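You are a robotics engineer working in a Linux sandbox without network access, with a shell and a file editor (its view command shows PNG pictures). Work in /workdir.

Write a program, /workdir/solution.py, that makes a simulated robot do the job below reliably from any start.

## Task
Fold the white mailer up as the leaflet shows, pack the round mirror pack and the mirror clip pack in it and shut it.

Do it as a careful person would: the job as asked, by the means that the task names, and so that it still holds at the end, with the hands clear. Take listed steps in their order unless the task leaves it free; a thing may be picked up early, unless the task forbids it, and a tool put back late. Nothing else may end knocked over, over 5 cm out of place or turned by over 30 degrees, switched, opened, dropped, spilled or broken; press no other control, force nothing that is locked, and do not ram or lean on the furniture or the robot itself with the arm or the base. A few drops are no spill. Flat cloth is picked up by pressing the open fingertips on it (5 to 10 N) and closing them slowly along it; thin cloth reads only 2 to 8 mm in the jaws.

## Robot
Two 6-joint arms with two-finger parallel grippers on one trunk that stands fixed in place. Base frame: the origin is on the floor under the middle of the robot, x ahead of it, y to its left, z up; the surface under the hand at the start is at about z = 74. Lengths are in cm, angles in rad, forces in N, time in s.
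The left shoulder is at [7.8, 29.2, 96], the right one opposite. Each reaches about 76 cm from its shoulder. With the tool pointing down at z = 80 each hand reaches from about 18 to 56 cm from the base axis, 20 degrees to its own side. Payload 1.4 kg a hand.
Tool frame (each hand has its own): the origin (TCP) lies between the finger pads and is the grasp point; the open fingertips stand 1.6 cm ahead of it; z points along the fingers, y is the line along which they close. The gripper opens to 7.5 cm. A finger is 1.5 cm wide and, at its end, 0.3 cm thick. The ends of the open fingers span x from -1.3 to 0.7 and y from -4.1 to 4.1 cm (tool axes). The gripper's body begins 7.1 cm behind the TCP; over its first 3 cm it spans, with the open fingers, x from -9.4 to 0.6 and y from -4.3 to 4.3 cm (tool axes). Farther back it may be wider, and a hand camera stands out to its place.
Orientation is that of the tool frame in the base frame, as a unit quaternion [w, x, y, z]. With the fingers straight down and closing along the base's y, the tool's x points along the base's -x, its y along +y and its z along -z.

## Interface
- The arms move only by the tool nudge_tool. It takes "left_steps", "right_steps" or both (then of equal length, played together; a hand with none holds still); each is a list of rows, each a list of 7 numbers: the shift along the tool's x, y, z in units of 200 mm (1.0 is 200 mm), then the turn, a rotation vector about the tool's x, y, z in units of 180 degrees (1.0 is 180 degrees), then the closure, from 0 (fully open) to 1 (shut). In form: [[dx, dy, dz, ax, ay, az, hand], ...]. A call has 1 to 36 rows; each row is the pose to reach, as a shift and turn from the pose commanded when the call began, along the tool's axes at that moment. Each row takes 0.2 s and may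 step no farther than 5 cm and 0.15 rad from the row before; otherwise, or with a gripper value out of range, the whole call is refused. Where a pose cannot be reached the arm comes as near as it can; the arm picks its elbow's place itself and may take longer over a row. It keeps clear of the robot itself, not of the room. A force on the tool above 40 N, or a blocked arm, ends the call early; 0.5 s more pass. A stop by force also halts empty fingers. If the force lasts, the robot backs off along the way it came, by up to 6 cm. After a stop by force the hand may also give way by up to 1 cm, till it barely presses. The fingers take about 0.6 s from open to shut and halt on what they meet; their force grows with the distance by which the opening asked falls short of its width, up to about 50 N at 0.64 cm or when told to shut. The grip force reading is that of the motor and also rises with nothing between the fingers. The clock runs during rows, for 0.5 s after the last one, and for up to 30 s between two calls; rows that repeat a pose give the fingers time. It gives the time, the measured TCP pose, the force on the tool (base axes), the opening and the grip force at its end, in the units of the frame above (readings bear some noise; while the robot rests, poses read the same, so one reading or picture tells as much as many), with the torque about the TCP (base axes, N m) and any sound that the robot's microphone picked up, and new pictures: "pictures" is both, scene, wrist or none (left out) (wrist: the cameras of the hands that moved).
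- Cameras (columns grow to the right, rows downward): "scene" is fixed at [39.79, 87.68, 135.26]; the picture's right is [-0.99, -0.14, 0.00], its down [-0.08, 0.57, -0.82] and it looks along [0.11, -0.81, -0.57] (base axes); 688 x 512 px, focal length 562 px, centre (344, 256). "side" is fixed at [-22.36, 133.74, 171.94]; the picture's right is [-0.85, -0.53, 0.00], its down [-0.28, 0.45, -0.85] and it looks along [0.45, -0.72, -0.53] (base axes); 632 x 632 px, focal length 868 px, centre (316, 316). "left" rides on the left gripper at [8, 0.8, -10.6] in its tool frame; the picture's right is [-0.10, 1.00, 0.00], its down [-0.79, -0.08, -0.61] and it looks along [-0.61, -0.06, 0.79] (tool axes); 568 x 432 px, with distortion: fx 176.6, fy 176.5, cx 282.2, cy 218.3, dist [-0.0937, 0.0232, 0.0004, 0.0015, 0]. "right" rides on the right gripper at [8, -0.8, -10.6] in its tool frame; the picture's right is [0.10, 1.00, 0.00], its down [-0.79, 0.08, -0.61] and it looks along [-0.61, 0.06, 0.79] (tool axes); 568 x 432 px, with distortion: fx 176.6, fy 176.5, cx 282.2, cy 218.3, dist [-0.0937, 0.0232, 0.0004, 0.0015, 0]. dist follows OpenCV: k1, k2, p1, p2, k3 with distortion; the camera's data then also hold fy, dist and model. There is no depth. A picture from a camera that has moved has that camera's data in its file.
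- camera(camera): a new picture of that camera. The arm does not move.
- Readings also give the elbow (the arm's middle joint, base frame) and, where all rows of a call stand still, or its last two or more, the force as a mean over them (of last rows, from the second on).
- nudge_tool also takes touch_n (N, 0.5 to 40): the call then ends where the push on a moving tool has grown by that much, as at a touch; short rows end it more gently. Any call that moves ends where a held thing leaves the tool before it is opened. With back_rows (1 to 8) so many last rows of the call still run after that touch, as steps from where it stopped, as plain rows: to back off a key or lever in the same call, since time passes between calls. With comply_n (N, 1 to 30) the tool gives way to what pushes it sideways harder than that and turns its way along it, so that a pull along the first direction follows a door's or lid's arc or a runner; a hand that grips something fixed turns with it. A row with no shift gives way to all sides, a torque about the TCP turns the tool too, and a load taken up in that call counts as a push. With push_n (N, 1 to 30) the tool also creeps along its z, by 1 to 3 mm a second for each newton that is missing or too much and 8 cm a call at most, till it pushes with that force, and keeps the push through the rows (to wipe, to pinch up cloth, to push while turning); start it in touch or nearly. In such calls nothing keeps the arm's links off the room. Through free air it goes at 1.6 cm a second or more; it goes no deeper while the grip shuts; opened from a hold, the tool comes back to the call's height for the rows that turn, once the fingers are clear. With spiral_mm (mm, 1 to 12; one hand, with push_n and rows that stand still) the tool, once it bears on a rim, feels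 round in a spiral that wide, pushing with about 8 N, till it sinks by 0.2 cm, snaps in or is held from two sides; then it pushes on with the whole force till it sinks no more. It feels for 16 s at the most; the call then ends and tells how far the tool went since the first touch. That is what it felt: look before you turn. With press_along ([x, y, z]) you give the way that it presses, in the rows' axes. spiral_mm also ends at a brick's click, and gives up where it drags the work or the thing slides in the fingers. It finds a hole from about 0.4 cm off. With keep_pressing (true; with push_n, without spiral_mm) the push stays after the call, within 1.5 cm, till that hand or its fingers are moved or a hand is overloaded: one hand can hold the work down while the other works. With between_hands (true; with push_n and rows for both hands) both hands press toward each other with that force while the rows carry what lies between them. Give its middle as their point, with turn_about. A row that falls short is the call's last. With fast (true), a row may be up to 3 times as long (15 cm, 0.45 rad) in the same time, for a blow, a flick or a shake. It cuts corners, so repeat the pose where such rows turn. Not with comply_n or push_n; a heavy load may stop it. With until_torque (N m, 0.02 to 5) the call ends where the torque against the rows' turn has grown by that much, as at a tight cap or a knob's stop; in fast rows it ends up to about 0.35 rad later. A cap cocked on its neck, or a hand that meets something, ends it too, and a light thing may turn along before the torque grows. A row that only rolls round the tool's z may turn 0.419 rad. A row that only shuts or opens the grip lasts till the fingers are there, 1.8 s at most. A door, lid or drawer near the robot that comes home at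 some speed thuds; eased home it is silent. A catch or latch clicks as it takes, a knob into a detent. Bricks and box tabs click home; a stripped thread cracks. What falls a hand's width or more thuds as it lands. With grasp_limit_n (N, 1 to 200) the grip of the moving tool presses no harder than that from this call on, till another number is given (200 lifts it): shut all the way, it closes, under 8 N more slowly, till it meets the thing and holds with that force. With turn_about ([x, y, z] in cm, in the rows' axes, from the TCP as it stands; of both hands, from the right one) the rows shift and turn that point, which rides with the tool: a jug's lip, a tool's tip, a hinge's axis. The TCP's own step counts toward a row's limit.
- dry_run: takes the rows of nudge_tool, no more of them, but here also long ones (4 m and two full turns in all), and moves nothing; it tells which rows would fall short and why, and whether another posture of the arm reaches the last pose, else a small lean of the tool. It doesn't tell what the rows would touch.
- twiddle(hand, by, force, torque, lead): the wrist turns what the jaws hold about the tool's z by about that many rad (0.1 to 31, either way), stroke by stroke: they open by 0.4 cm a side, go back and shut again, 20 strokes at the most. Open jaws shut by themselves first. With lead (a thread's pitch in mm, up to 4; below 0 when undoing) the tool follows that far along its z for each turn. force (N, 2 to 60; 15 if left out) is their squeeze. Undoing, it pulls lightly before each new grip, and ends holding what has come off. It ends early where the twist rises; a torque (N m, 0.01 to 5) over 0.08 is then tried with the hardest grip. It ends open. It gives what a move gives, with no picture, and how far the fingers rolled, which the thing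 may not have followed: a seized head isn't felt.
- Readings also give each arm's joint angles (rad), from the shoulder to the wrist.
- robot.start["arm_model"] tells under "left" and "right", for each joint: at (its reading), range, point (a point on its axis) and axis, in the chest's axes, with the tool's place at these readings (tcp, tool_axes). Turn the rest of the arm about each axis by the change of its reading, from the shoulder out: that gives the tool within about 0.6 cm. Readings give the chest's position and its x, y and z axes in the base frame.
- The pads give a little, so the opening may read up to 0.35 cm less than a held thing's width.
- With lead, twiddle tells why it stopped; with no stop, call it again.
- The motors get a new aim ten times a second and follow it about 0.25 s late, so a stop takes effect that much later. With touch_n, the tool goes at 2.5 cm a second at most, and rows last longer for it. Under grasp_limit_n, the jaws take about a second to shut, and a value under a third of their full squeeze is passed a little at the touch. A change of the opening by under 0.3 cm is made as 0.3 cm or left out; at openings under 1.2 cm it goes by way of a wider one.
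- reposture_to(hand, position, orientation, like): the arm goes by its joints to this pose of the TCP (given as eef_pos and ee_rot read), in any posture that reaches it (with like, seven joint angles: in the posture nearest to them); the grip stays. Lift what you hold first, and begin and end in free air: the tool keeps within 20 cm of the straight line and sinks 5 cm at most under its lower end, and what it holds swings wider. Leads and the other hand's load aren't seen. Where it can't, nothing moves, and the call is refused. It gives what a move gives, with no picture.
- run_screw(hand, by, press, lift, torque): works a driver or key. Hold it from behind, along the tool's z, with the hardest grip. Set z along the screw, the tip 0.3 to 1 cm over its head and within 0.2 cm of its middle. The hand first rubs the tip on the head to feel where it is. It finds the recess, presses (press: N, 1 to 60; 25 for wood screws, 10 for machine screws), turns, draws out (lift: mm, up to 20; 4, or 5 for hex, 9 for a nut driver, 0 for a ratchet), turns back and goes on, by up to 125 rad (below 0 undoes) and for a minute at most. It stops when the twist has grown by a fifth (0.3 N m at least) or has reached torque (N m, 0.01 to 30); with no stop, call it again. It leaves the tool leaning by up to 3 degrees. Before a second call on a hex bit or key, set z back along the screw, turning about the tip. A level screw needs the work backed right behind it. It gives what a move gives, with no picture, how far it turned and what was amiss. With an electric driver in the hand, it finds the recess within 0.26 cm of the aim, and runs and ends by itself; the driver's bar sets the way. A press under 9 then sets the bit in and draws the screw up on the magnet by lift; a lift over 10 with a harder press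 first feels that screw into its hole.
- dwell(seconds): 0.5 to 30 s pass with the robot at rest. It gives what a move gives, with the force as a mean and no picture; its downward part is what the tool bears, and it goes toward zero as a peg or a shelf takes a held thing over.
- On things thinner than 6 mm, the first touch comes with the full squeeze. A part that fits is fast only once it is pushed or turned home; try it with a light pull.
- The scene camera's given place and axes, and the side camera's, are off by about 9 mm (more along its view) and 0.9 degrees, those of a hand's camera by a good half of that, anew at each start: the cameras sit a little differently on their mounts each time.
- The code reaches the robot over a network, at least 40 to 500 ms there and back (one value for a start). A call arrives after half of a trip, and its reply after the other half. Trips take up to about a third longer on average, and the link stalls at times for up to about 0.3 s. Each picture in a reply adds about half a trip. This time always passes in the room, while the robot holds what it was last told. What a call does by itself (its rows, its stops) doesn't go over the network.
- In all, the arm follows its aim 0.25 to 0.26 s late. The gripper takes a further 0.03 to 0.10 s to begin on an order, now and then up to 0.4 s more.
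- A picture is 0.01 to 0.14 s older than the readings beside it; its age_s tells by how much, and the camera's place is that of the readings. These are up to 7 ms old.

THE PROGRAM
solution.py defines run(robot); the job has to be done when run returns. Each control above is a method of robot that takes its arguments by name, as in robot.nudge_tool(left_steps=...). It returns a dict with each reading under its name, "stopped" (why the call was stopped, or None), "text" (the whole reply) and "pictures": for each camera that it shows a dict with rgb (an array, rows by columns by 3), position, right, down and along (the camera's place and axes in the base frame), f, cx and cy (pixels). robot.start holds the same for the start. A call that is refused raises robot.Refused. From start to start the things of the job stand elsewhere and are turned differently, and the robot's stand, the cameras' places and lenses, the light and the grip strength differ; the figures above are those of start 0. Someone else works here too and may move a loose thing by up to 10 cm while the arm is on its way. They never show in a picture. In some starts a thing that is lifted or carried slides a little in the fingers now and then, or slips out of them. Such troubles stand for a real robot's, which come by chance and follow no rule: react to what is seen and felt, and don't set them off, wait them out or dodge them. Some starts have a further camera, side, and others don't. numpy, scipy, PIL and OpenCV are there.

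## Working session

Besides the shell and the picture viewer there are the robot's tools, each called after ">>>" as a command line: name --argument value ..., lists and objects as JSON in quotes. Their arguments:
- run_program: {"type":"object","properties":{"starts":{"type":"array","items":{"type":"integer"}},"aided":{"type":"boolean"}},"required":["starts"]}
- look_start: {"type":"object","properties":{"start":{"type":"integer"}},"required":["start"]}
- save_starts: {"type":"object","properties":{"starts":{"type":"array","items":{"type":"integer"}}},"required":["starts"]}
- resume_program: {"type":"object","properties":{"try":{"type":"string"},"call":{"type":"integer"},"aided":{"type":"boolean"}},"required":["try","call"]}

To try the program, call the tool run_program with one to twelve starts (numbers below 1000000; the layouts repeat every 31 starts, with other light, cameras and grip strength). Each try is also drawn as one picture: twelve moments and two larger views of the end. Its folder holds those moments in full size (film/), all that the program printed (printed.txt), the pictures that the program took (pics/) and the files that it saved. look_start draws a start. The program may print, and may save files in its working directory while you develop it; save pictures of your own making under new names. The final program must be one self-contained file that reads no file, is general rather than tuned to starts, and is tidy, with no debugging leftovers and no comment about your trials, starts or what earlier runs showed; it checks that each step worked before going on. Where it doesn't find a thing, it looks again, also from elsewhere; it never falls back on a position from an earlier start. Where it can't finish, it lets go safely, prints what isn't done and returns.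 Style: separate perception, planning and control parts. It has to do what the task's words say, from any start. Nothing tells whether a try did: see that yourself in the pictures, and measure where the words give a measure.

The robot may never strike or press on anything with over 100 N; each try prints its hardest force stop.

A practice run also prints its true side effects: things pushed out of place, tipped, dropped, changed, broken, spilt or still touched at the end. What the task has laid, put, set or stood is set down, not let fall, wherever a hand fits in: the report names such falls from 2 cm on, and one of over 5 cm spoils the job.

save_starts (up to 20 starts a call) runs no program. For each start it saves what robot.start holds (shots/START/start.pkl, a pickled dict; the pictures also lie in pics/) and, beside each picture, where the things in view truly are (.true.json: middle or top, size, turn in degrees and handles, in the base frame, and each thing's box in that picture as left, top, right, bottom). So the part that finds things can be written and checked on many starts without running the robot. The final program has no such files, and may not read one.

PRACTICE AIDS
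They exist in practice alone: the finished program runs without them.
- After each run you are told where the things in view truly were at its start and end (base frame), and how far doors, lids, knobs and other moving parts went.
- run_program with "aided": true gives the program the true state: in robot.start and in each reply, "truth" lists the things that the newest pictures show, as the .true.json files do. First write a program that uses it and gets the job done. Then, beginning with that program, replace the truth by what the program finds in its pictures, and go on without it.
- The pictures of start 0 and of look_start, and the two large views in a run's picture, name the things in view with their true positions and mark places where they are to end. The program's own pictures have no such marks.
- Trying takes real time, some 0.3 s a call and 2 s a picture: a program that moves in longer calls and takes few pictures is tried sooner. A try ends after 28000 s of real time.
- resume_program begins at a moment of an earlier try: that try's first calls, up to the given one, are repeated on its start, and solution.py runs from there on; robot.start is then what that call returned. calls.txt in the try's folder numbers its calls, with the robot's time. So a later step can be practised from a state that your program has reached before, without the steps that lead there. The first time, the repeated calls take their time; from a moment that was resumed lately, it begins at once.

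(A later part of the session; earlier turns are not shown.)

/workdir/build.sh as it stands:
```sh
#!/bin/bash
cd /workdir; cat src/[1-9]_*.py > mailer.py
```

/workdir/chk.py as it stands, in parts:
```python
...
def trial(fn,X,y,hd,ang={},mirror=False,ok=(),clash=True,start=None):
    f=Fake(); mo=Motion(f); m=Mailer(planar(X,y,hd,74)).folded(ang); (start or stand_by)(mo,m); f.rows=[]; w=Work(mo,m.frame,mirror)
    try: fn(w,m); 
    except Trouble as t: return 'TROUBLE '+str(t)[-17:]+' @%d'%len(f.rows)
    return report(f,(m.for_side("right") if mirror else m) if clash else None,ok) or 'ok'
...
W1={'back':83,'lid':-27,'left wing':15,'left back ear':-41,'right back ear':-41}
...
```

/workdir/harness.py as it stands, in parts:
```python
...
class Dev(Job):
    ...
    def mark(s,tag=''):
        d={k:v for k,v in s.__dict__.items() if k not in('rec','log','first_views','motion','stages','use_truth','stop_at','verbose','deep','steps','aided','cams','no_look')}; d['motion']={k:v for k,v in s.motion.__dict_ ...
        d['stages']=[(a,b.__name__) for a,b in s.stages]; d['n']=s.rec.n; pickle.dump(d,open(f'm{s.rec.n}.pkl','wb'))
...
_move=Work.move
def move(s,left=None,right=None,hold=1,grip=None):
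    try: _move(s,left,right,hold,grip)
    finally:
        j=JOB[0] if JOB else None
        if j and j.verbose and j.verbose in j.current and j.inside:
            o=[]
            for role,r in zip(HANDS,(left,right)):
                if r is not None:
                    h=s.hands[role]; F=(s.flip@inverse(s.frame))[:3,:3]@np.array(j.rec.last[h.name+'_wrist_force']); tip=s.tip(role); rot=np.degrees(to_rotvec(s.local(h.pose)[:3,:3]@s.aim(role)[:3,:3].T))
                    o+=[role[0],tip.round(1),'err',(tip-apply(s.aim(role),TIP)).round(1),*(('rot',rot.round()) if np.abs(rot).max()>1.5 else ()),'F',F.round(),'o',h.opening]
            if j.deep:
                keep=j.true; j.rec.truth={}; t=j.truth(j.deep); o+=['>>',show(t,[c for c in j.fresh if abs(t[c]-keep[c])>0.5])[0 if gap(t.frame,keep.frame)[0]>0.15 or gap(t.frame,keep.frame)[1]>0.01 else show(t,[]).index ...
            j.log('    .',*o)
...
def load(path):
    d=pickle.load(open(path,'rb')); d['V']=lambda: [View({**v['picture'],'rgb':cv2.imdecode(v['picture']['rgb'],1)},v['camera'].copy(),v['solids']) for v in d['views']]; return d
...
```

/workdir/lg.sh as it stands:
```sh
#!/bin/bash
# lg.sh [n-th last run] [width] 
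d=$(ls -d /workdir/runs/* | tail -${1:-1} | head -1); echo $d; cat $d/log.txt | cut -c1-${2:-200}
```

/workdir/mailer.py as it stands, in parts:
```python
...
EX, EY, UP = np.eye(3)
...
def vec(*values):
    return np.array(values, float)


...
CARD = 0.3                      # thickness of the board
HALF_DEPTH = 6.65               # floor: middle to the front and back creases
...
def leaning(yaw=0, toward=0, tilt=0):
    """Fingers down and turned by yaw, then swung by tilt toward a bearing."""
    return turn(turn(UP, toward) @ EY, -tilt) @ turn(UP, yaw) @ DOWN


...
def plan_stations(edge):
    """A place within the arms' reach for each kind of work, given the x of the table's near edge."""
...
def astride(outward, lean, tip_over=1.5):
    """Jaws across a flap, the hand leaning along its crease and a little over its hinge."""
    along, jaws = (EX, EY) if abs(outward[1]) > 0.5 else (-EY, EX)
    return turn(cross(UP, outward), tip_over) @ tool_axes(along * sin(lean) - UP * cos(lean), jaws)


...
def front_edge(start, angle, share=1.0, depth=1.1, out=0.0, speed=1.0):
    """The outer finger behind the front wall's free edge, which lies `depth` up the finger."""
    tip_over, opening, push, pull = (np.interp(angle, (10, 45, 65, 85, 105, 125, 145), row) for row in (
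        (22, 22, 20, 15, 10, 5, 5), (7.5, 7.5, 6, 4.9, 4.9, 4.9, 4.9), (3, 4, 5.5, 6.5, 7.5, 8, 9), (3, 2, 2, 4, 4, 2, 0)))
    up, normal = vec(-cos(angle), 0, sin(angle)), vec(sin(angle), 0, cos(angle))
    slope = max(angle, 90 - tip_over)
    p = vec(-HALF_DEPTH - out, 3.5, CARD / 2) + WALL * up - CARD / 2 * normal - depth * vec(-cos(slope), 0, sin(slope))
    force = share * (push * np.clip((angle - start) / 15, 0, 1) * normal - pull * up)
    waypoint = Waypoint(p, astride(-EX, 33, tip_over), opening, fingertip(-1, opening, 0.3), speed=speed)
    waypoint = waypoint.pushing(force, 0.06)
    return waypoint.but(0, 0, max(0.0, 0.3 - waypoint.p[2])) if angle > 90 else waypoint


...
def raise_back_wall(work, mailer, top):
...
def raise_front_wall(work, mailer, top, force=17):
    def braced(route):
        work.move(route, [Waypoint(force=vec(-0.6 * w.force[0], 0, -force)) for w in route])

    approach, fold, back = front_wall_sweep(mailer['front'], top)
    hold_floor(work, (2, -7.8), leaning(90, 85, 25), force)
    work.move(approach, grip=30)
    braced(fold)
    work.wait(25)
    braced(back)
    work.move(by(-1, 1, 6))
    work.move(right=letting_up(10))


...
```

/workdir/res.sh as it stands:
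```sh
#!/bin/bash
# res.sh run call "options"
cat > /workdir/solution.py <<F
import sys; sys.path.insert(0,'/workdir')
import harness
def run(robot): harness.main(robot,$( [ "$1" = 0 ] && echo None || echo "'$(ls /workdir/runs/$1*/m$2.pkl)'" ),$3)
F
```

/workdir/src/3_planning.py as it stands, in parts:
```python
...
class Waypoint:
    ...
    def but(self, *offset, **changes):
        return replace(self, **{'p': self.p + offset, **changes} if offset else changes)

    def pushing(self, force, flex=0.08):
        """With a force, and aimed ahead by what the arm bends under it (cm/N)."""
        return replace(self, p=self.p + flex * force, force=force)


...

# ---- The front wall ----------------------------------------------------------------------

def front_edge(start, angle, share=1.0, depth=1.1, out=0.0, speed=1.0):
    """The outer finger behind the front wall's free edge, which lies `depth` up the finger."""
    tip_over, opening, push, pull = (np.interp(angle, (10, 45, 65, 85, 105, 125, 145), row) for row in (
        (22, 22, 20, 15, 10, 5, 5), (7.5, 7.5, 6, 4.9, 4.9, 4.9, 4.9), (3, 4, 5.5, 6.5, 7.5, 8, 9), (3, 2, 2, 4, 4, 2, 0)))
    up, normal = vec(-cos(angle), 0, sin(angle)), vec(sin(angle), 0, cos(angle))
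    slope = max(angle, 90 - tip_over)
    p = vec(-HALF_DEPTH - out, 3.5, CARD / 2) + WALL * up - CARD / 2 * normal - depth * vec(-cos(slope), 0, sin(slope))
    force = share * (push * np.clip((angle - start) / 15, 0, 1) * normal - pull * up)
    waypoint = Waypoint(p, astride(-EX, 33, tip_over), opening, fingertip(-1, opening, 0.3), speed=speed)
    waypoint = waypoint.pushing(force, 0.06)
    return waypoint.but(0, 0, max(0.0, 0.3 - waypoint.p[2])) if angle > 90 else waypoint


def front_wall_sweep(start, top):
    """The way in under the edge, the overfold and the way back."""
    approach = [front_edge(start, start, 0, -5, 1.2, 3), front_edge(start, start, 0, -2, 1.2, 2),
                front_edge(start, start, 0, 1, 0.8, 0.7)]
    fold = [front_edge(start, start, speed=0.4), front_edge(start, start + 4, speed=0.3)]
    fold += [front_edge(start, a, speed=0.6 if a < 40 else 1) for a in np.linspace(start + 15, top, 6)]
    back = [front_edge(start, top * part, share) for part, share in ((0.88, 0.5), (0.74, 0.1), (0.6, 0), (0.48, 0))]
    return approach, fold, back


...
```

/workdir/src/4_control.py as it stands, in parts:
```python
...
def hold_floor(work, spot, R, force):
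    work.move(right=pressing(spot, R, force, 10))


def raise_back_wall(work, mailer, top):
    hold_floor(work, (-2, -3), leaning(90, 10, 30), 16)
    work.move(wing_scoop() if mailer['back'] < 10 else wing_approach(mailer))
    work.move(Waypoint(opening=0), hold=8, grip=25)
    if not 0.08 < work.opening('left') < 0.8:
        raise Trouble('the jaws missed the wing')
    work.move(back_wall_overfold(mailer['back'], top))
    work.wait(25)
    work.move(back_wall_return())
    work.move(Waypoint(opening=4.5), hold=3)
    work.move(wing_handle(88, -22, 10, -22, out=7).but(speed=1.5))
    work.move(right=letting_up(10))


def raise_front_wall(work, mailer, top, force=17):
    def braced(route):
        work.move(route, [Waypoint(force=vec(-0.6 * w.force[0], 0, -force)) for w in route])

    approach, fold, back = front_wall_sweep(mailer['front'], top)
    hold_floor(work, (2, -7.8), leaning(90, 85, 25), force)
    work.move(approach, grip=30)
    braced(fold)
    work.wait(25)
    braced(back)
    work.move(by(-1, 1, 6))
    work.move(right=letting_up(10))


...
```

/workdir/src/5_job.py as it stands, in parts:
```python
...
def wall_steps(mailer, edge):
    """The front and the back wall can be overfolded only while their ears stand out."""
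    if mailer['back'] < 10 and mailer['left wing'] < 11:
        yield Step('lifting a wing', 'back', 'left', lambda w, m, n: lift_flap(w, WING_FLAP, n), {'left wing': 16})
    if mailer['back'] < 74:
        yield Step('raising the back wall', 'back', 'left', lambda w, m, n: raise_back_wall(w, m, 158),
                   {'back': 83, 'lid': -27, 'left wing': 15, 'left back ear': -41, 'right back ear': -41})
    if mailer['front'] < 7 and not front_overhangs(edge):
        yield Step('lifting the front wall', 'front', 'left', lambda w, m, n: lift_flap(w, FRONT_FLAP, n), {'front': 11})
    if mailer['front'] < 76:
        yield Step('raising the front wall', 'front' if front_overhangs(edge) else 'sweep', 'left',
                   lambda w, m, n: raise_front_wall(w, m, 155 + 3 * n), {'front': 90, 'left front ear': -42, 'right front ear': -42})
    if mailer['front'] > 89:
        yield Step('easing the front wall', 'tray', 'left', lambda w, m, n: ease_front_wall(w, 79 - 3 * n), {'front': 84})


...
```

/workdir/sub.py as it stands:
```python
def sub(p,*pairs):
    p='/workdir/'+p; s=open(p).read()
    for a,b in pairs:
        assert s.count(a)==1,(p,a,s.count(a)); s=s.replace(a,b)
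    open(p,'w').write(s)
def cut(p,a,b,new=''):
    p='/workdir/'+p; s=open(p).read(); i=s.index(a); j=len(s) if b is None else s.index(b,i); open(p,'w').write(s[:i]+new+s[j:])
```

```bash
cd /workdir && python - <<'E'
from sub import *
sub('harness.py',("""def move(s,left=None,right=None,hold=1,grip=None):
    try:""","""def move(s,left=None,right=None,hold=1,grip=None):
    j=JOB[0] if JOB else None
    if j and j.__dict__.get('split') and j.verbose in j.current and j.inside and isinstance(left,list) and len(left)>1 and (right is None or isinstance(right,list) and len(right)==len(left)):
        for i in range(len(left)): move(s,left[i],right and right[i],hold if i==len(left)-1 else 0,grip)
        return
    try:"""),("'cams','no_look')","'cams','no_look','split')"))
sub('src/3_planning.py',("""    waypoint = waypoint.pushing(force, 0.06)
    return waypoint.but(0, 0, max(0.0, 0.3 - waypoint.p[2])) if angle > 90 else waypoint
""","""    waypoint = waypoint.pushing(force, 0.06)
    return waypoint.but(0, 0, max(0.0, 0.3 - waypoint.p[2])) if angle > 90 else waypoint
"""),("""    approach = [front_edge(start, start, 0, -5, 1.2, 3), front_edge(start, start, 0, -2, 1.2, 2),
                front_edge(start, start, 0, 1, 0.8, 0.7)]
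""","""    approach = [front_edge(start, start, 0, -5, 1.2, 3), front_edge(start, start, 0, -2, 1.2, 2),
                front_edge(start, start, 0, 0, 1, 1), front_edge(start, start, 0, 1, 0.8, 0.25)]
"""))
E
./build.sh; ./res.sh 091 163 "steps=1,verbose='raising the front',deep=('side','scene'),split=True"
```

```text
(no output)
```

>>> resume_program --try "091_start51" --call 163 --aided true

```text
start 51: the program ran to its end; ended at 443 s after 68 calls; force stops 0; side effects: none; picture: runs/103_start51/film.png
truly, at the start (base frame, cm): white mailer middle [39.7, 22.3, 74.1], turned -55.0 degrees; round mirror pack middle [35.0, 51.2, 75.0], turned -180.0 degrees; white mailer inside top [40.0, 22.6, 74.3], turned -55.0 degrees; mirror clip pack middle [43.4, -19.6, 75.0], turned -35.0 degrees; white mailer left wall top middle [29.3, 36.9, 74.1], turned to 0.0 degrees (shut 90.0, open 0.0); white mailer left outer wall middle [31.4, 33.9, 74.1], turned to 0.0 degrees (shut 90.0, open 0.0); white mailer left inner wall middle [27.2, 39.9, 74.1], turned to 0.0 degrees (shut 90.0, open 0.0); white mailer left back ear middle [39.9, 39.0, 74.1], turned to 0.0 degrees (shut 90.0, open 0.0); white mailer left front ear middle [23.8, 27.6, 74.1], turned to -0.0 degrees (shut 90.0, open 0.0); white mailer left lid wing middle [48.9, 43.9, 74.1], turned to 0.0 degrees (shut 90.0, open 0.0); white mailer back wall middle [47.8, 28.1, 74.1], turned to -0.0 degrees (shut 90.0, open 0.0); white mailer front wall middle [31.5, 16.5, 74.1], turned to 0.0 degrees (shut 90.0, open 0.0); white mailer lid middle [55.8, 33.8, 74.1], turned to 0.0 degrees (shut 90.0, open 0.0); white mailer right outer wall middle [47.9, 10.7, 74.1], turned to 0.0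 degrees (shut 90.0, open 0.0); white mailer right back ear middle [55.5, 17.0, 74.1], turned to 0.0 degrees (shut 90.0, open 0.0); white mailer tuck flap middle [63.6, 39.3, 74.1], turned to -0.0 degrees (shut 90.0, open 0.0)
truly, at the end (base frame, cm): white mailer middle [39.8, 2.1, 74.1], turned -95.0 degrees; round mirror pack middle [35.6, 53.1, 75.0], turned 159.0 degrees; white mailer inside top [40.2, 2.0, 74.3], turned -95.0 degrees; mirror clip pack middle [35.4, -43.6, 75.0], turned 19.0 degrees; white mailer left front ear middle [31.2, 16.4, 74.7], turned to 0.0 degrees (shut 90.0, open 0.0); white mailer right inner wall middle [37.8, -19.4, 74.2], turned to -0.0 degrees (shut 90.0, open 0.0); white mailer right front ear middle [28.7, -10.5, 74.7], turned to 0.0 degrees (shut 90.0, open 0.0); white mailer right wall top middle [38.1, -15.8, 74.2], turned to 0.3 degrees (shut 90.0, open 0.0); white mailer left wall top middle [41.4, 19.9, 74.2], turned to 0.2 degrees (shut 90.0, open 0.0); white mailer left inner wall middle [41.7, 23.5, 74.2], turned to -0.1 degrees (shut 90.0, open 0.0); white mailer right outer wall middle [38.5, -12.1, 74.2], turned to 0.1 degrees (shut 90.0, open 0.0); white mailer right lid wing middle [50.0, -11.1, 86.2], turned to 0.1 degrees (shut 90.0, open 0.0); white mailer left outer wall middle [41.0, 16.2, 74.2], turned to 0.1 degrees (shut 90.0, open 0.0); white mailer left lid wing middle [51.7, 13.2, 86.5], turned to 13.7 degrees (shut 90.0, open 0.0); white mailer right back ear middle [47.5, -11.5, 77.1], turned to -38.9 degrees (shut 90.0, open 0.0); white mailer left back ear middle [49.8, 14.0, 77.1], turned to -38.3 degrees (shut 90.0, open 0.0)
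truly, parts that move: white mailer left wall top turns from 90 (shut) to 0 (open) degrees: 0 at the start, 0 to 0.3 on the way, 0.2 at the end; white mailer left outer wall turns from 90 (shut) to 0 (open) degrees: 0 at the start, 0 to 0.4 on the way, 0.1 at the end; white mailer left inner wall turns from 90 (shut) to 0 (open) degrees: 0 at the start, -0.1 to 0 on the way, -0.1 at the end; white mailer left back ear turns from 90 (shut) to 0 (open) degrees: 0 at the start, -38.6 to 0 on the way, -38.3 at the end; white mailer left front ear turns from 90 (shut) to 0 (open) degrees: -0 at the start, -0 to -0 on the way, 0 at the end; white mailer left lid wing turns from 90 (shut) to 0 (open) degrees: 0 at the start, 0 to 13.7 on the way, 13.7 at the end; white mailer back wall turns from 90 (shut) to 0 (open) degrees: -0 at the start, -0 to 82.4 on the way, 82.4 at the end; white mailer front wall turns from 90 (shut) to 0 (open) degrees: 0 at the start, 0 to 19.4 on the way, 10.1 at the end
```

```bash
cd /workdir && ./lg.sh 1 260
```

```text
/workdir/runs/103_start51
[168 362]    (39.4 2.3 2.7)  
[168 362] == raising the front wall 
[171 371]     . r [ 1.9 -7.9  0.2] err [-0.1 -0.1  0.2] F [-2. -1. 22.] o 0.0 >>  
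[174 376]     . l [-13.3   3.2   7.2] err [-0.3  0.2 -0.1] F [1. 0. 2.] o 7.47 >>  
[177 378]     . l [-12.1   3.4   4.4] err [-0.3  0.4 -0.1] F [-1. -1.  3.] o 7.47 >>  
[180 379]     . l [-11.2   3.1   2.7] err [-0.3  0.1  0. ] F [-2.  2.  2.] o 7.47 >>  
[183 382]     . l [-10.7   3.1   1.9] err [-0.4  0.1  0.1] F [-5.  4.  9.] o 7.47 >>  
[186 384]     . l [-10.5   3.1   1.8] err [-1.2  0.1  0.1] rot [-0.  2. -0.] F [-12.   8.  17.] o 7.51 r [ 1.7 -8.   0.1] err [-0.3 -0.2  0.1] F [-1. -2. 22.] o 0.0 >>  
[189 385]     . l [-9.5  3.   2.2] err [-0.2 -0.   0.1] F [-3.  1. -1.] o 7.51 r [ 1.7 -8.   0.1] err [-0.3 -0.2  0.1] F [-0. -1. 22.] o 0.0 >>  f=9
[192 387]     . l [-9.1  3.   3.4] err [-0.3  0.  -0. ] F [-5.  0. -5.] o 7.51 r [ 1.6 -8.   0.1] err [-0.4 -0.2  0.1] F [-0.  0. 22.] o 0.0 >>  f=19
[195 390]     . l [-4.2  2.   8.4] err [ 2.9 -1.   2.6] rot [-3. -6.  1.] F [ 1. -2. -1.] o 7.1 r [ 1.9 -7.9  0.1] err [-0.1 -0.1  0.1] F [-0. -1. 20.] o 0.0 >> (40.9 2.5 -3.5) f=10
[198 392]     . l [-1.4  2.9  8.5] err [ 3.8 -0.1  2. ] rot [-1. -8.  3.] F [-4.  2.  2.] o 5.29 r [ 1.7 -8.   0. ] err [-0.3 -0.2  0. ] F [ 1. -1. 21.] o 0.0 >>  
[201 394]     . l [0.2 4.  6.3] err [3.1 1.  0.3] rot [ 2. -6.  3.] F [-6.  2.  1.] o 5.0 r [ 1.7 -8.   0. ] err [-0.3 -0.2  0. ] F [-0. -1. 21.] o 0.0 >>  
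[204 396]     . l [2.3 4.2 4.3] err [ 2.9  1.2 -0.4] rot [ 2. -6.  2.] F [-5.  1.  2.] o 5.0 r [ 1.7 -7.9  0. ] err [-0.3 -0.1  0. ] F [ 1. -1. 21.] o 0.0 >>  
[207 398]     . l [1.8 4.7 1.1] err [ 0.8  1.7 -1.6] rot [ 4. -2.  2.] F [-5.  2.  3.] o 5.0 r [ 1.9 -7.8  0.1] err [-0.1 -0.   0.1] F [ 0. -1. 22.] o 0.0 >>  
[211 425]     . l [1.2 3.8 4.1] err [ 1.3  0.8 -0.3] rot [ 2. -3.  1.] F [ 4. -2. -2.] o 5.0 r [ 2.1 -7.8  0.2] err [0.1 0.  0.2] F [-2. -1. 22.] o 0.0 >>  
[214 427]     . l [-1.6  3.2  5.7] err [ 0.4  0.2 -0.2] F [ 4. -1. -2.] o 5.0 r [ 2.2 -7.7  0.2] err [0.2 0.1 0.2] F [-1. -2. 23.] o 0.0 >>  
[217 429]     . l [-4.4  3.   6.4] err [-0.2 -0.  -0.2] F [ 5. -3. -1.] o 5.0 r [ 2.2 -7.7  0.2] err [0.2 0.1 0.2] F [-3. -1. 22.] o 0.0 >>  
[220 431]     . l [-5.8  2.9  6.5] err [-0.  -0.1 -0.1] F [ 4. -4. -2.] o 5.48 r [ 2.2 -7.7  0.2] err [0.2 0.1 0.2] F [-2. -1. 21.] o 0.0 >>  
[223 433]     . l [-6.3  3.9 13. ] err [ 0.5 -0.1  0.4] F [-0.  0. -3.] o 5.48 >>  
[226 436]     . r [ 2.  -7.5 10.2] err [0.  0.3 0.2] F [ 0.  0. -2.] o 0.0 >>  
[231 441]    (40.8 2.7 -3.8)  
[231 441] END
```

```bash
cd /workdir && cat chk.py | cut -c1-260; cat t14.py | head -30 | cut -c1-220
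```

```text
"""offline kinematic checker for mailer.py"""
from mailer import *
import pickle,sys
ST=pickle.load(open('/workdir/shots/1/start.pkl','rb'))
class Fake:
    class Refused(Exception): pass
    def __init__(s):
        s.start=ST; s.rows=[]; s.H={h:Hand(h,ST) for h in HANDS}; s.cmd={h:s.H[h].command for h in HANDS}; s.q={h:s.H[h].q for h in HANDS}; s.op={h:7.5 for h in HANDS}; s.tag=''; s.tq=dict(s.q)
    def reply(s):
        r=dict(text='',stopped=None)
        for h in HANDS:
            C=s.H[h].arm.chain(s.tq[h])[0]; x,y,z,w=Rotation.from_matrix(C[:3,:3]).as_quat(); o=s.op[h]
            r.update({h+'_eef_pos':C[:3,3],h+'_ee_rot':[w,x,y,z],h+'_joint angles':np.insert(s.tq[h],2,0),h+'_opening':6.2 if abs(o-4.9)<.01 else max(o,.24)})
        return r
    def nudge_tool(s,left_steps=None,right_steps=None,**k):
        base=dict(s.cmd); S={h:x for h,x in zip(HANDS,(left_steps,right_steps)) if x}
        for i in range(len(next(iter(S.values())))):
            for h,x in S.items():
                r=np.array(x[i]); s.cmd[h]=base[h]@pose(from_rotvec(r[3:6]*np.pi),r[:3]*20); s.op[h]=7.5*(1-r[6]); s.q[h]=s.H[h].arm.solve(s.cmd[h],s.q[h],true=False)[0]
            for h in S: s.tq[h]=s.H[h].arm.solve(s.T[h][i],s.tq[h],true=False)[0]
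            s.rows.append((dict(s.q),dict(s.op),dict(s.tq),tuple(S),s.tag))
        return s.reply()
    def dwell(s,**k): return s.reply()
    reposture_to=dwell
_play=Motion.play
def play(s,hands,rows,o):
    s.robot.T={h.name:[r.targets[k].pose for r in rows] for k,h in enumerate(hands)}; return _play(s,hands,rows,o)
Motion.play=play
def cloud(arm,h,q,op):
    M,J,_=arm.chain(q); c=.8*SIGN[h]
    cyl=np.array([(-4.4+3.2*np.cos(t),3.2*np.sin(t),z) for t in np.arange(0,6.28,.6) for z in np.arange(-10,-23,-2.)])
    f=fingers(op); G={'f':np.vstack(f)[::2],'body':block((-9.4,.6,-4.3,4.3,-7.1),(-9.4,.6,-4.3,4.3,-10.1),(6,6,2)),'wrist':cyl,
      'cam':np.r_[block((7,10.5,c-1.4,c+1.4,-10),(7,10.5,c-1.4,c+1.4,-13.5),(2,2,3)),block((-2,8,-.7,.7,-12),(-2,8,-.7,.7,-13.5),(6,2,2))]}
    P=apply(M,np.vstack(list(G.values()))); N=np.concatenate([[n]*len(v) for n,v in G.items()])
    u=J[4]-apply(M,[-4.35,0,-16.7]); u/=np.linalg.norm(u); L=np.r_[np.linspace(J[4],J[4]+3*u,3),np.linspace(J[4],J[3],4),np.linspace(J[3],J[2],10)]
    return np.r_[P,L],np.r_[N,['link']*len(L)],np.r_[np.zeros(len(P)),[3.3]*len(L)],np.linalg.norm(J[3]-J[1])
def pdist(P,A):
    Bv=np.roll(A,-1,0)-A; d=P[:,None,:2]-A; t=np.clip((d*Bv).sum(2)/(Bv*Bv).sum(1),0,1); e=np.linalg.norm(d-t[...,None]*Bv,axis=2).min(1)
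    e[((d[...,0]*Bv[:,1]-d[...,1]*Bv[:,0])<0).all(1)]=0
    return np.hypot(e,np.maximum(np.abs(P[:,2]-.15)-.15,0))
def report(f,mailer=None,ok=(),every=2,lim=.7):
    from scipy.spatial.distance import cdist
    out={}; lo=lambda k,v: out.__setitem__(k,min(out.get(k,99),v))
    for q,op,cmd,moved,tag in f.rows[::-every][::-1]:
        C={h:cloud(f.H[h].arm,h,q[h],op[h]) for h in HANDS}
        for h in moved:
            A=f.H[h].arm; m=np.degrees(np.minimum(q[h]-A.low,A.high-q[h])); P,N,r,ext=C[h]
            if m.min()<6: lo(f'{h[0]}J{m.argmin()}',m.min())
            pl=np.maximum(P[:,0]-r-16.5,P[:,2]-r-85).min()
            if pl<.5: lo(h[0]+'plate',pl)
            P,N,r,ext=cloud(A,h,cmd[h],op[h])
            if ext>49.3: lo(h[0]+'EXT',50-ext)
            tb=(P[:,2]-r-74)[N!='f'].min()
            if tb<1: lo(h[0]+'table',tb)
            m_=tag if isinstance(tag,Mailer) else mailer
            if m_ is not None:
                for n,F in zip(PANELS,world_frames(m_)):
                    if abs(F[2,2])>.999 and abs(F[2,3]-74)<.05: continue
                    d=pdist(apply(inverse(F),P),PANELS[n].outline)-r
                    for k in set(N[d<lim]):
                        if not any(o in n or o==h[0]+k for o in ok if k=='f' or o==h[0]+k): lo(f'{h[0]}{k}:{n}',d[N==k].min())
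        a,b=C['left'],C['right']; d=(cdist(a[0][::2],b[0][::2])-a[2][::2,None]-b[2][None,::2]).min()
        if d<3.5: lo('apart',d)
    return ' '.join(f'{k}={v:.1f}' for k,v in out.items()).replace('left ','l').replace('right ','r').replace('front ear','fe').replace('back ear','be')
def trial(fn,X,y,hd,ang={},mirror=False,ok=(),clash=True,start=None):
    f=Fake(); mo=Motion(f); m=Mailer(planar(X,y,hd,74)).folded(ang); (start or stand_by)(mo,m); f.rows=[]; w=Work(mo,m.frame,mirror)
    try: fn(w,m); 
    except Trouble as t: return 'TROUBLE '+str(t)[-17:]+' @%d'%len(f.rows)
    return report(f,(m.for_side("right") if mirror else m) if clash else None,ok) or 'ok'
def stand_by(mo,m):
    w=Work(mo,planar(*m.frame[:2,3],0,74)); w.move(Waypoint(vec(-6,20,17),pointing(0,75),0),Waypoint(vec(-6,-20,17),pointing(0,75),0))
W1={'back':83,'lid':-27,'left wing':15,'left back ear':-41,'right back ear':-41}
W2={**W1,'front':84,'left front ear':-42,'right front ear':-42}
W3={**W2,**{f'{s} {w} ear':85 for s in HANDS for w in('front','back')}}
TRAY={**W3,'front':89,'back':89,**{f'{s} {w}':90 for s in HANDS for w in('outer','top','inner','front ear','back ear')}}
import harness,glob,sys,time
from harness import *
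P=[];K=[];N=[]
fs=sorted(glob.glob('runs/075_start*/look*.pkl'))
for f in fs[::2]:
    d=load(f); V=d['V'](); m=refine(V,d['true'],{c:2 for c in CREASES},(8,4,3,3))
    for v in V:
        e=expected_edges(v,m); o=np.arange(-12,12.1,0.5); line=e.uv[:,None]+o[None,:,None]*e.normal[:,None]
        P.append(np.stack([v.sample(v.warmth,line)-v.wood_warmth,v.sample(v.shade,line)-v.wood_shade,v.sample(v.redness,line)-v.wood_redness],1)); K.append(e.kind); N.append(e.panel)
P=np.concatenate(P);K=np.concatenate(K);N=np.concatenate(N); np.savez('v/prof.npz',P=P,K=K,N=N)
np.set_printoptions(precision=2,suppress=True,linewidth=200)
for k in range(3):
    p=P[K==k]; print(k,len(p))
    for c in range(2): print('  ',np.median(p[:,c,14:37:2],0))
p=P[K==1]; dark=p[:,1,20]<p[:,1,32]-0.3
for sel in (dark,~dark):
    print(sel.sum())
    for c in range(2): print('  ',np.median(p[sel][:,c,14:37:2],0))
```

```bash
cd /workdir && cat > t17.py <<'E'
from chk import *
import mailer as M, inspect, itertools
src_edge=inspect.getsource(M.front_edge); src_raise=inspect.getsource(M.raise_front_wall)
def variant(y,spot,lean,tip,hl=33):
    exec(src_edge.replace('out, 3.5,',f'out, {y},').replace('(22, 22, 20,',f'({tip}, {tip}, 20,').replace('astride(-EX, 33',f'astride(-EX, {hl}'),M.__dict__)
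    exec(src_raise.replace('(2, -7.8), leaning(90, 85, 25)',f'{spot}, leaning{lean}'),M.__dict__)
    print(y,spot,lean,tip,hl)
    for P in ((39.3,2.7,4),(39.3,-0.7,-4),(41.7,-0.7,4),(44,4,-4),(38,0,0)):
        print('    ',P,trial(lambda w,m:M.raise_front_wall(w,m,155),*P,{**W1,'front':9},ok=('front',)))
for v in eval(sys.argv[1]): variant(*v)
E
OMP_NUM_THREADS=1 python t17.py "[(3.5,(2,-7.8),(90,85,25),22),(2.5,(1.8,-6),(90,85,28),22),(2.5,(1.8,-5.5),(90,85,30),28)]"
```

```text
3.5 (2, -7.8) (90, 85, 25) 22 33
     (39.3, 2.7, 4) ok
     (39.3, -0.7, -4) ok
     (41.7, -0.7, 4) ok
     (44, 4, -4) ok
     (38, 0, 0) lplate=0.1
2.5 (1.8, -6) (90, 85, 28) 22 33
     (39.3, 2.7, 4) ok
     (39.3, -0.7, -4) ok
     (41.7, -0.7, 4) ok
     (44, 4, -4) ok
     (38, 0, 0) lplate=0.1
2.5 (1.8, -5.5) (90, 85, 30) 28 33
     (39.3, 2.7, 4) lplate=-0.2
     (39.3, -0.7, -4) lplate=0.1
     (41.7, -0.7, 4) ok
     (44, 4, -4) ok
     (38, 0, 0) lplate=-0.9
```

```bash
cd /workdir && sed -i "s/if d<3.5: lo('apart',d)/if d<APART: lo('apart',d)/; s/^class Fake:/APART=3.5\nclass Fake:/" chk.py && sed -i 's/^import mailer as M, inspect, itertools/import mailer as M, inspect, itertools, chk; chk.APART=9/; s/for P in ((39.3,2.7,4),(39.3,-0.7,-4),(41.7,-0.7,4),(44,4,-4),(38,0,0))/for P in ((39.3,2.7,4),(41.7,-0.7,-4))/' t17.py && OMP_NUM_THREADS=1 python t17.py "[(3.5,(2,-7.8),(90,85,25),22),(2.5,(1.8,-6),(90,85,28),22),(2.5,(1.8,-5.5),(90,85,25),22),(2.5,(1.8,-4.5),(90,85,28),22),(2.5,(1.8,-4.5),(90,110,28),22),(2.5,(1.8,-4.5),(110,110,28),22),(2.5,(1.8,-4.5),(70,70,28),22)]"
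```

```text
3.5 (2, -7.8) (90, 85, 25) 22 33
     (39.3, 2.7, 4) apart=6.5
     (41.7, -0.7, -4) apart=6.4
2.5 (1.8, -6) (90, 85, 28) 22 33
     (39.3, 2.7, 4) apart=4.5
     (41.7, -0.7, -4) apart=4.4
2.5 (1.8, -5.5) (90, 85, 25) 22 33
     (39.3, 2.7, 4) apart=3.7
     (41.7, -0.7, -4) apart=3.6
2.5 (1.8, -4.5) (90, 85, 28) 22 33
     (39.3, 2.7, 4) apart=3.4
     (41.7, -0.7, -4) apart=3.3
2.5 (1.8, -4.5) (90, 110, 28) 22 33
     (39.3, 2.7, 4) rbody:back=0.0 rlink:lid=0.1 rbody:lid=0.2 rlink:tuck=0.4 apart=3.3
     (41.7, -0.7, -4) rbody:lid=0.0 rbody:back=0.0 rlink:lid=0.3 rlink:tuck=0.6 apart=3.6
2.5 (1.8, -4.5) (110, 110, 28) 22 33
     (39.3, 2.7, 4) rbody:lid=0.1 rbody:back=0.4 apart=3.7
     (41.7, -0.7, -4) rbody:lid=0.1 rbody:back=0.4 apart=3.7
2.5 (1.8, -4.5) (70, 70, 28) 22 33
     (39.3, 2.7, 4) apart=4.0
     (41.7, -0.7, -4) apart=4.3
```

```bash
cd /workdir && python - <<'E'
from sub import *
sub('src/3_planning.py',("""max(0.0, 0.3 - waypoint.p[2])) if angle > 90 else waypoint""","""max(0.0, 0.3 - waypoint.p[2])) if angle > 90 or start >= LIFTED else waypoint"""),
("vec(-HALF_DEPTH - out, 3.5, CARD / 2)","vec(-HALF_DEPTH - out, 2.5, CARD / 2)"),
("""# ---- The front wall ----------------------------------------------------------------------

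""","""# ---- The front wall ----------------------------------------------------------------------

LIFTED = 7      # from this angle on, a fingertip fits between the table and the wall's edge


"""),
("front_edge(start, start, 0, 0, 1, 1), front_edge(start, start, 0, 1, 0.8, 0.25)]","front_edge(start, start, 0, 0, 0.9, 1), front_edge(start, start, 0, 1.1, 0.6, 0.25)]"),
("fold = [front_edge(start, start, speed=0.4), front_edge(start, start + 4, speed=0.3)]","fold = [front_edge(start, start).but(rows=6), front_edge(start, start + 4, speed=0.2)]"))
sub('src/4_control.py',("def raise_front_wall(work, mailer, top, force=17):","def raise_front_wall(work, mailer, top, force=19):"),
("hold_floor(work, (2, -7.8), leaning(90, 85, 25), force)","hold_floor(work, (1.8, -5.5), leaning(85, 80, 27), force)"))
sub('src/5_job.py',("mailer['front'] < 7 and","mailer['front'] < LIFTED and"))
E
./build.sh; ./res.sh 091 163 "steps=1,verbose='raising the front',deep=('side','scene'),split=True"
```

```text
(no output)
```

>>> resume_program --try "091_start51" --call 163 --aided true

```text
start 51: the program ran to its end; ended at 443 s after 68 calls; force stops 0; side effects: none; picture: runs/104_start51/film.png
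truly, at the start (base frame, cm): white mailer middle [39.7, 22.3, 74.1], turned -55.0 degrees; round mirror pack middle [35.0, 51.2, 75.0], turned -180.0 degrees; white mailer inside top [40.0, 22.6, 74.3], turned -55.0 degrees; mirror clip pack middle [43.4, -19.6, 75.0], turned -35.0 degrees; white mailer left wall top middle [29.3, 36.9, 74.1], turned to 0.0 degrees (shut 90.0, open 0.0); white mailer left outer wall middle [31.4, 33.9, 74.1], turned to 0.0 degrees (shut 90.0, open 0.0); white mailer left inner wall middle [27.2, 39.9, 74.1], turned to 0.0 degrees (shut 90.0, open 0.0); white mailer left back ear middle [39.9, 39.0, 74.1], turned to 0.0 degrees (shut 90.0, open 0.0); white mailer left front ear middle [23.8, 27.6, 74.1], turned to -0.0 degrees (shut 90.0, open 0.0); white mailer left lid wing middle [48.9, 43.9, 74.1], turned to 0.0 degrees (shut 90.0, open 0.0); white mailer back wall middle [47.8, 28.1, 74.1], turned to -0.0 degrees (shut 90.0, open 0.0); white mailer front wall middle [31.5, 16.5, 74.1], turned to 0.0 degrees (shut 90.0, open 0.0); white mailer lid middle [55.8, 33.8, 74.1], turned to 0.0 degrees (shut 90.0, open 0.0); white mailer right outer wall middle [47.9, 10.7, 74.1], turned to 0.0 degrees (shut 90.0, open 0.0); white mailer right back ear middle [55.5, 17.0, 74.1], turned to 0.0 degrees (shut 90.0, open 0.0); white mailer tuck flap middle [63.6, 39.3, 74.1], turned to -0.0 degrees (shut 90.0, open 0.0)
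truly, at the end (base frame, cm): white mailer middle [38.7, 1.8, 74.1], turned -90.0 degrees; round mirror pack middle [35.6, 53.1, 75.0], turned 159.0 degrees; white mailer inside top [39.1, 1.8, 74.3], turned -90.0 degrees; mirror clip pack middle [35.4, -43.6, 75.0], turned 19.0 degrees; white mailer left front ear middle [30.3, 14.5, 77.5], turned to -40.3 degrees (shut 90.0, open 0.0); white mailer right front ear middle [30.5, -11.1, 77.5], turned to -40.3 degrees (shut 90.0, open 0.0); white mailer left inner wall middle [38.6, 23.3, 74.2], turned to -0.1 degrees (shut 90.0, open 0.0); white mailer left wall top middle [38.6, 19.7, 74.2], turned to 0.3 degrees (shut 90.0, open 0.0); white mailer left lid wing middle [49.5, 14.0, 86.5], turned to 13.7 degrees (shut 90.0, open 0.0); white mailer right inner wall middle [38.8, -19.8, 74.2], turned to -0.0 degrees (shut 90.0, open 0.0); white mailer right wall top middle [38.8, -16.1, 74.2], turned to 0.3 degrees (shut 90.0, open 0.0); white mailer left outer wall middle [38.6, 16.0, 74.2], turned to 0.0 degrees (shut 90.0, open 0.0); white mailer right outer wall middle [38.8, -12.4, 74.2], turned to 0.1 degrees (shut 90.0, open 0.0); white mailer right lid wing middle [50.2, -10.4, 86.2], turned to 0.1 degrees (shut 90.0, open 0.0); white mailer left back ear middle [47.5, 14.7, 77.1], turned to -38.4 degrees (shut 90.0, open 0.0); white mailer right back ear middle [47.7, -11.0, 77.1], turned to -38.6 degrees (shut 90.0, open 0.0)
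truly, parts that move: white mailer left wall top turns from 90 (shut) to 0 (open) degrees: 0 at the start, 0 to 0.3 on the way, 0.3 at the end; white mailer left outer wall turns from 90 (shut) to 0 (open) degrees: 0 at the start, 0 to 0.4 on the way, 0 at the end; white mailer left inner wall turns from 90 (shut) to 0 (open) degrees: 0 at the start, -0.1 to 0 on the way, -0.1 at the end; white mailer left back ear turns from 90 (shut) to 0 (open) degrees: 0 at the start, -38.6 to 0 on the way, -38.4 at the end; white mailer left front ear turns from 90 (shut) to 0 (open) degrees: -0 at the start, -71.2 to -0 on the way, -40.3 at the end; white mailer left lid wing turns from 90 (shut) to 0 (open) degrees: 0 at the start, 0 to 13.7 on the way, 13.7 at the end; white mailer back wall turns from 90 (shut) to 0 (open) degrees: -0 at the start, -0 to 82.4 on the way, 82.4 at the end; white mailer front wall turns from 90 (shut) to 0 (open) degrees: 0 at the start, 0 to 159 on the way, 95.1 at the end
```

```bash
cd /workdir && ./lg.sh 1 260
```

```text
/workdir/runs/104_start51
[168 362]    (39.4 2.3 2.7)  
[168 362] == raising the front wall 
[171 371]     . r [ 1.5 -5.6  0.1] err [-0.3 -0.1  0.1] F [-1. -1. 24.] o 0.0 >>  
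[174 376]     . l [-13.2   2.    7.3] err [-0.2 -0.  -0. ] F [ 1. -0.  3.] o 7.47 >>  
[177 378]     . l [-12.1   2.3   4.4] err [-0.2  0.3 -0.2] F [-1. -0.  3.] o 7.47 >>  
[180 380]     . l [-11.1   2.3   2.5] err [-0.3  0.3 -0.1] F [-3.  3.  3.] o 7.47 >>  
[183 382]     . l [-10.3   2.    2. ] err [-0.2 -0.  -0. ] F [-3.  1.  3.] o 7.47 >>  
[186 384]     . l [-9.5  1.9  2. ] err [-0.2 -0.1 -0.1] F [-6.  2.  3.] o 7.51 r [ 1.3 -5.8 -0. ] err [-0.5 -0.3 -0. ] F [-1. -2. 25.] o 0.0 >>  
[189 386]     . l [-9.4  1.9  2.1] err [-0.2 -0.1 -0.1] F [-5. -0. -4.] o 7.51 r [ 1.3 -5.8 -0. ] err [-0.5 -0.3 -0. ] F [ 0. -1. 24.] o 0.0 >>  f=9
[192 388]     . l [-9.1  1.9  3.5] err [-0.2 -0.1  0. ] F [-6.  1. -5.] o 7.51 r [ 1.3 -5.8 -0. ] err [-0.5 -0.3 -0. ] F [ 0. -1. 25.] o 0.0 >>  f=22
[195 390]     . l [-7.5  2.2  5.6] err [-0.3  0.2 -0.2] F [-7. -0. -5.] o 7.14 r [ 1.4 -5.7 -0. ] err [-0.4 -0.2 -0. ] F [-0. -1. 23.] o 0.0 >> (39.8 2.2 1.9) f=45
[198 392]     . l [-4.1  2.2  6.9] err [1.2 0.2 0.3] rot [-0. -2.  2.] F [-8.  2.  0.] o 5.4 r [ 1.3 -5.8 -0. ] err [-0.5 -0.3 -0. ] F [ 3. -1. 25.] o 0.0 >>  f=88
[201 394]     . l [-1.5  2.2  6. ] err [ 1.4  0.2 -0.1] rot [ 0. -3.  1.] F [-8.  1.  2.] o 4.85 r [ 1.3 -5.7 -0. ] err [-0.5 -0.2 -0. ] F [ 1. -1. 25.] o 0.0 >>  f=117
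[204 396]     . l [0.2 2.2 4.6] err [ 0.8  0.2 -0.1] rot [ 0. -2.  1.] F [-9.  2.  6.] o 4.88 r [ 1.3 -5.7 -0. ] err [-0.5 -0.2 -0. ] F [ 0. -1. 23.] o 0.0 >>  f=137 lfe=-5 rfe=-5
[207 398]     . l [0.9 2.2 3.6] err [-0.1  0.2  1. ] F [-9.  5. 17.] o 4.88 r [ 1.4 -5.7 -0. ] err [-0.4 -0.2 -0. ] F [ 1. -1. 24.] o 0.0 >>  f=148 lfe=-31 rfe=-31
[211 426]     . l [0.5 2.1 4.2] err [ 0.7  0.1 -0.2] rot [ 0. -2.  0.] F [ 3. -3. -1.] o 4.85 r [ 1.5 -5.6  0. ] err [-0.3 -0.1  0. ] F [-3. -2. 25.] o 0.0 >>  f=143 lfe=-40 rfe=-40
[214 428]     . l [-2.   2.2  5.6] err [ 0.   0.2 -0.3] F [ 4. -2. -1.] o 4.85 r [ 1.8 -5.5  0.2] err [ 0.  -0.   0.2] F [-3. -1. 25.] o 0.0 >>  f=114
[217 430]     . l [-4.4  2.   6.3] err [-0.2  0.  -0.3] F [ 5. -2. -1.] o 4.85 r [ 1.8 -5.6  0.2] err [ 0.  -0.1  0.2] F [-3. -2. 24.] o 0.0 >>  f=95
[220 431]     . l [-5.8  2.   6.4] err [-0.  -0.  -0.2] F [ 4. -2. -2.] o 5.44 r [ 1.8 -5.6  0.2] err [ 0.  -0.1  0.2] F [-2. -1. 24.] o 0.0 >>  
[223 433]     . l [-6.5  2.8 12.9] err [ 0.3 -0.2  0.3] F [ 1.  1. -3.] o 5.44 >>  
[226 437]     . r [ 1.9 -5.2 10.2] err [0.1 0.3 0.2] F [ 0.  0. -2.] o 0.0 >>  
[231 442]    (39.7 2.3 1.6) f=95 lfe=-41 rfe=-41 
[231 442] END
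```

```bash
cd /workdir && cat > t18.py <<'E'
from chk import *
import mailer as M, itertools
for edge in (15,26.5,29,32):
    st=plan_stations(edge)['back']; print(edge,st)
    for dx,dy,dh in itertools.product((-1,1),(-1,1),(-1,1)):
        P=(st.x+dx*st.slack[0],st.y+dy*st.slack[1],st.heading+dh*st.slack[2])
        r=trial(lambda w,m:M.raise_back_wall(w,m,158),*P,{'left wing':18},ok=('left wing',),clash=False)
        if r!='ok': print('    ',np.round(P,1),r)
E
OMP_NUM_THREADS=1 python t18.py; python -c "
import pickle;E=pickle.load(open('/workdir/v/edges.pkl','rb'));print(sorted(E.values()) if isinstance(E,dict) else sorted(E)); print(E)"
```

```text
15 Station(x=np.float64(33.5), y=6.5, heading=0.0, slack=(1.7, 1.5, 4))
     [31.8  5.  -4. ] rplate=0.3 lJ3=1.5
     [31.8  5.   4. ] rplate=0.1 lplate=-1.0 lJ2=5.9
     [31.8  8.  -4. ] TROUBLE  left arm's reach @122
     [31.8  8.   4. ] rplate=0.1 lplate=-0.4 lJ3=5.4
     [35.2  5.  -4. ] lJ3=1.5
     [35.2  8.  -4. ] TROUBLE  left arm's reach @123
     [35.2  8.   4. ] lJ3=3.4
26.5 Station(x=np.float64(34.583333333333336), y=6.5, heading=0.0, slack=(1.7, 1.5, 4))
     [32.9  5.  -4. ] lJ3=1.5
     [32.9  5.   4. ] lplate=-0.0
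     [32.9  8.  -4. ] TROUBLE  left arm's reach @123
     [32.9  8.   4. ] lJ3=4.9
     [36.3  5.  -4. ] lJ3=1.5
     [36.3  8.  -4. ] TROUBLE  left arm's reach @123
     [36.3  8.   4. ] lJ3=2.5
29 Station(x=np.float64(35.0), y=6.5, heading=0.0, slack=(1.7, 1.5, 4))
     [33.3  5.  -4. ] lJ3=1.5
     [33.3  5.   4. ] lplate=0.4
     [33.3  8.  -4. ] TROUBLE  left arm's reach @123
     [33.3  8.   4. ] lJ3=4.6
     [36.7  5.  -4. ] TROUBLE  left arm's reach @123
     [36.7  8.  -4. ] TROUBLE  left arm's reach @123
     [36.7  8.   4. ] lJ3=2.2
32 Station(x=np.float64(37.0), y=8.51, heading=8.100000000000001, slack=(1.7, 1.5, 4))
     [35.3  7.  12.1] lJ2=3.6 lplate=-1.4
     [35.3 10.   4.1] lJ3=1.5
     [35.3 10.  12.1] lplate=-0.6
     [38.7  7.   4.1] lJ3=3.4
     [38.7 10.   4.1] TROUBLE  left arm's reach @124
[0.0, 0.0, 16.0, 16.0, 17.0, 17.5, 17.5, 17.5, 17.5, 17.5, 17.5, 17.5, 17.5, 17.5, 22.0, 22.5, 22.5, 22.5, 22.5, 22.5, 22.5, 22.5, 22.5, 22.5, 27.0, 27.0, 27.0, 27.0, 27.5, 27.5, 31.5]
[27.5, 22.5, 17.5, 22.5, 22.5, 17.5, 0.0, 17.5, 27.0, 22.0, 16.0, 17.5, 22.5, 27.0, 22.5, 17.5, 17.5, 27.0, 17.5, 27.0, 17.5, 22.5, 16.0, 22.5, 22.5, 0.0, 22.5, 17.5, 17.0, 27.5, 31.5]
```

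```bash
cd /workdir && sed -i 's/wing_handle(88, -22, 10, -22, out=7).but(speed=1.5)/wing_handle(88, -22, 10, -40, out=7).but(speed=1.5)/' src/4_control.py && ./build.sh && OMP_NUM_THREADS=1 python t18.py
```

```text
15 Station(x=np.float64(33.5), y=6.5, heading=0.0, slack=(1.7, 1.5, 4))
     [31.8  5.  -4. ] rplate=0.3 lJ3=1.5
     [31.8  5.   4. ] rplate=0.1 lplate=-1.0 lJ2=5.9
     [31.8  8.  -4. ] TROUBLE  left arm's reach @122
     [31.8  8.   4. ] rplate=0.1 lplate=-0.4 lJ3=4.6
     [35.2  5.  -4. ] TROUBLE  left arm's reach @123
     [35.2  8.  -4. ] TROUBLE  left arm's reach @123
     [35.2  8.   4. ] lJ3=1.5
26.5 Station(x=np.float64(34.583333333333336), y=6.5, heading=0.0, slack=(1.7, 1.5, 4))
     [32.9  5.  -4. ] lJ3=1.5
     [32.9  5.   4. ] lplate=-0.0
     [32.9  8.  -4. ] TROUBLE  left arm's reach @123
     [32.9  8.   4. ] lJ3=3.5
     [36.3  5.  -4. ] TROUBLE  left arm's reach @123
     [36.3  5.   4. ] lJ3=4.4
     [36.3  8.  -4. ] TROUBLE  left arm's reach @123
     [36.3  8.   4. ] lJ3=1.5
29 Station(x=np.float64(35.0), y=6.5, heading=0.0, slack=(1.7, 1.5, 4))
     [33.3  5.  -4. ] lJ3=1.5
     [33.3  5.   4. ] lplate=0.4
     [33.3  8.  -4. ] TROUBLE  left arm's reach @123
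     [33.3  8.   4. ] lJ3=3.0
     [36.7  5.  -4. ] TROUBLE  left arm's reach @123
     [36.7  5.   4. ] lJ3=3.7
     [36.7  8.  -4. ] TROUBLE  left arm's reach @123
     [36.7  8.   4. ] lJ3=1.5
32 Station(x=np.float64(37.0), y=8.51, heading=8.100000000000001, slack=(1.7, 1.5, 4))
     [35.3  7.   4.1] lJ3=2.3
     [35.3  7.  12.1] lJ2=3.6 lplate=-1.4
     [35.3 10.   4.1] lJ3=1.5
     [35.3 10.  12.1] lplate=-0.6
     [38.7  7.   4.1] lJ3=1.5
     [38.7 10.   4.1] TROUBLE  left arm's reach @124
     [38.7 10.  12.1] lJ3=4.4
```

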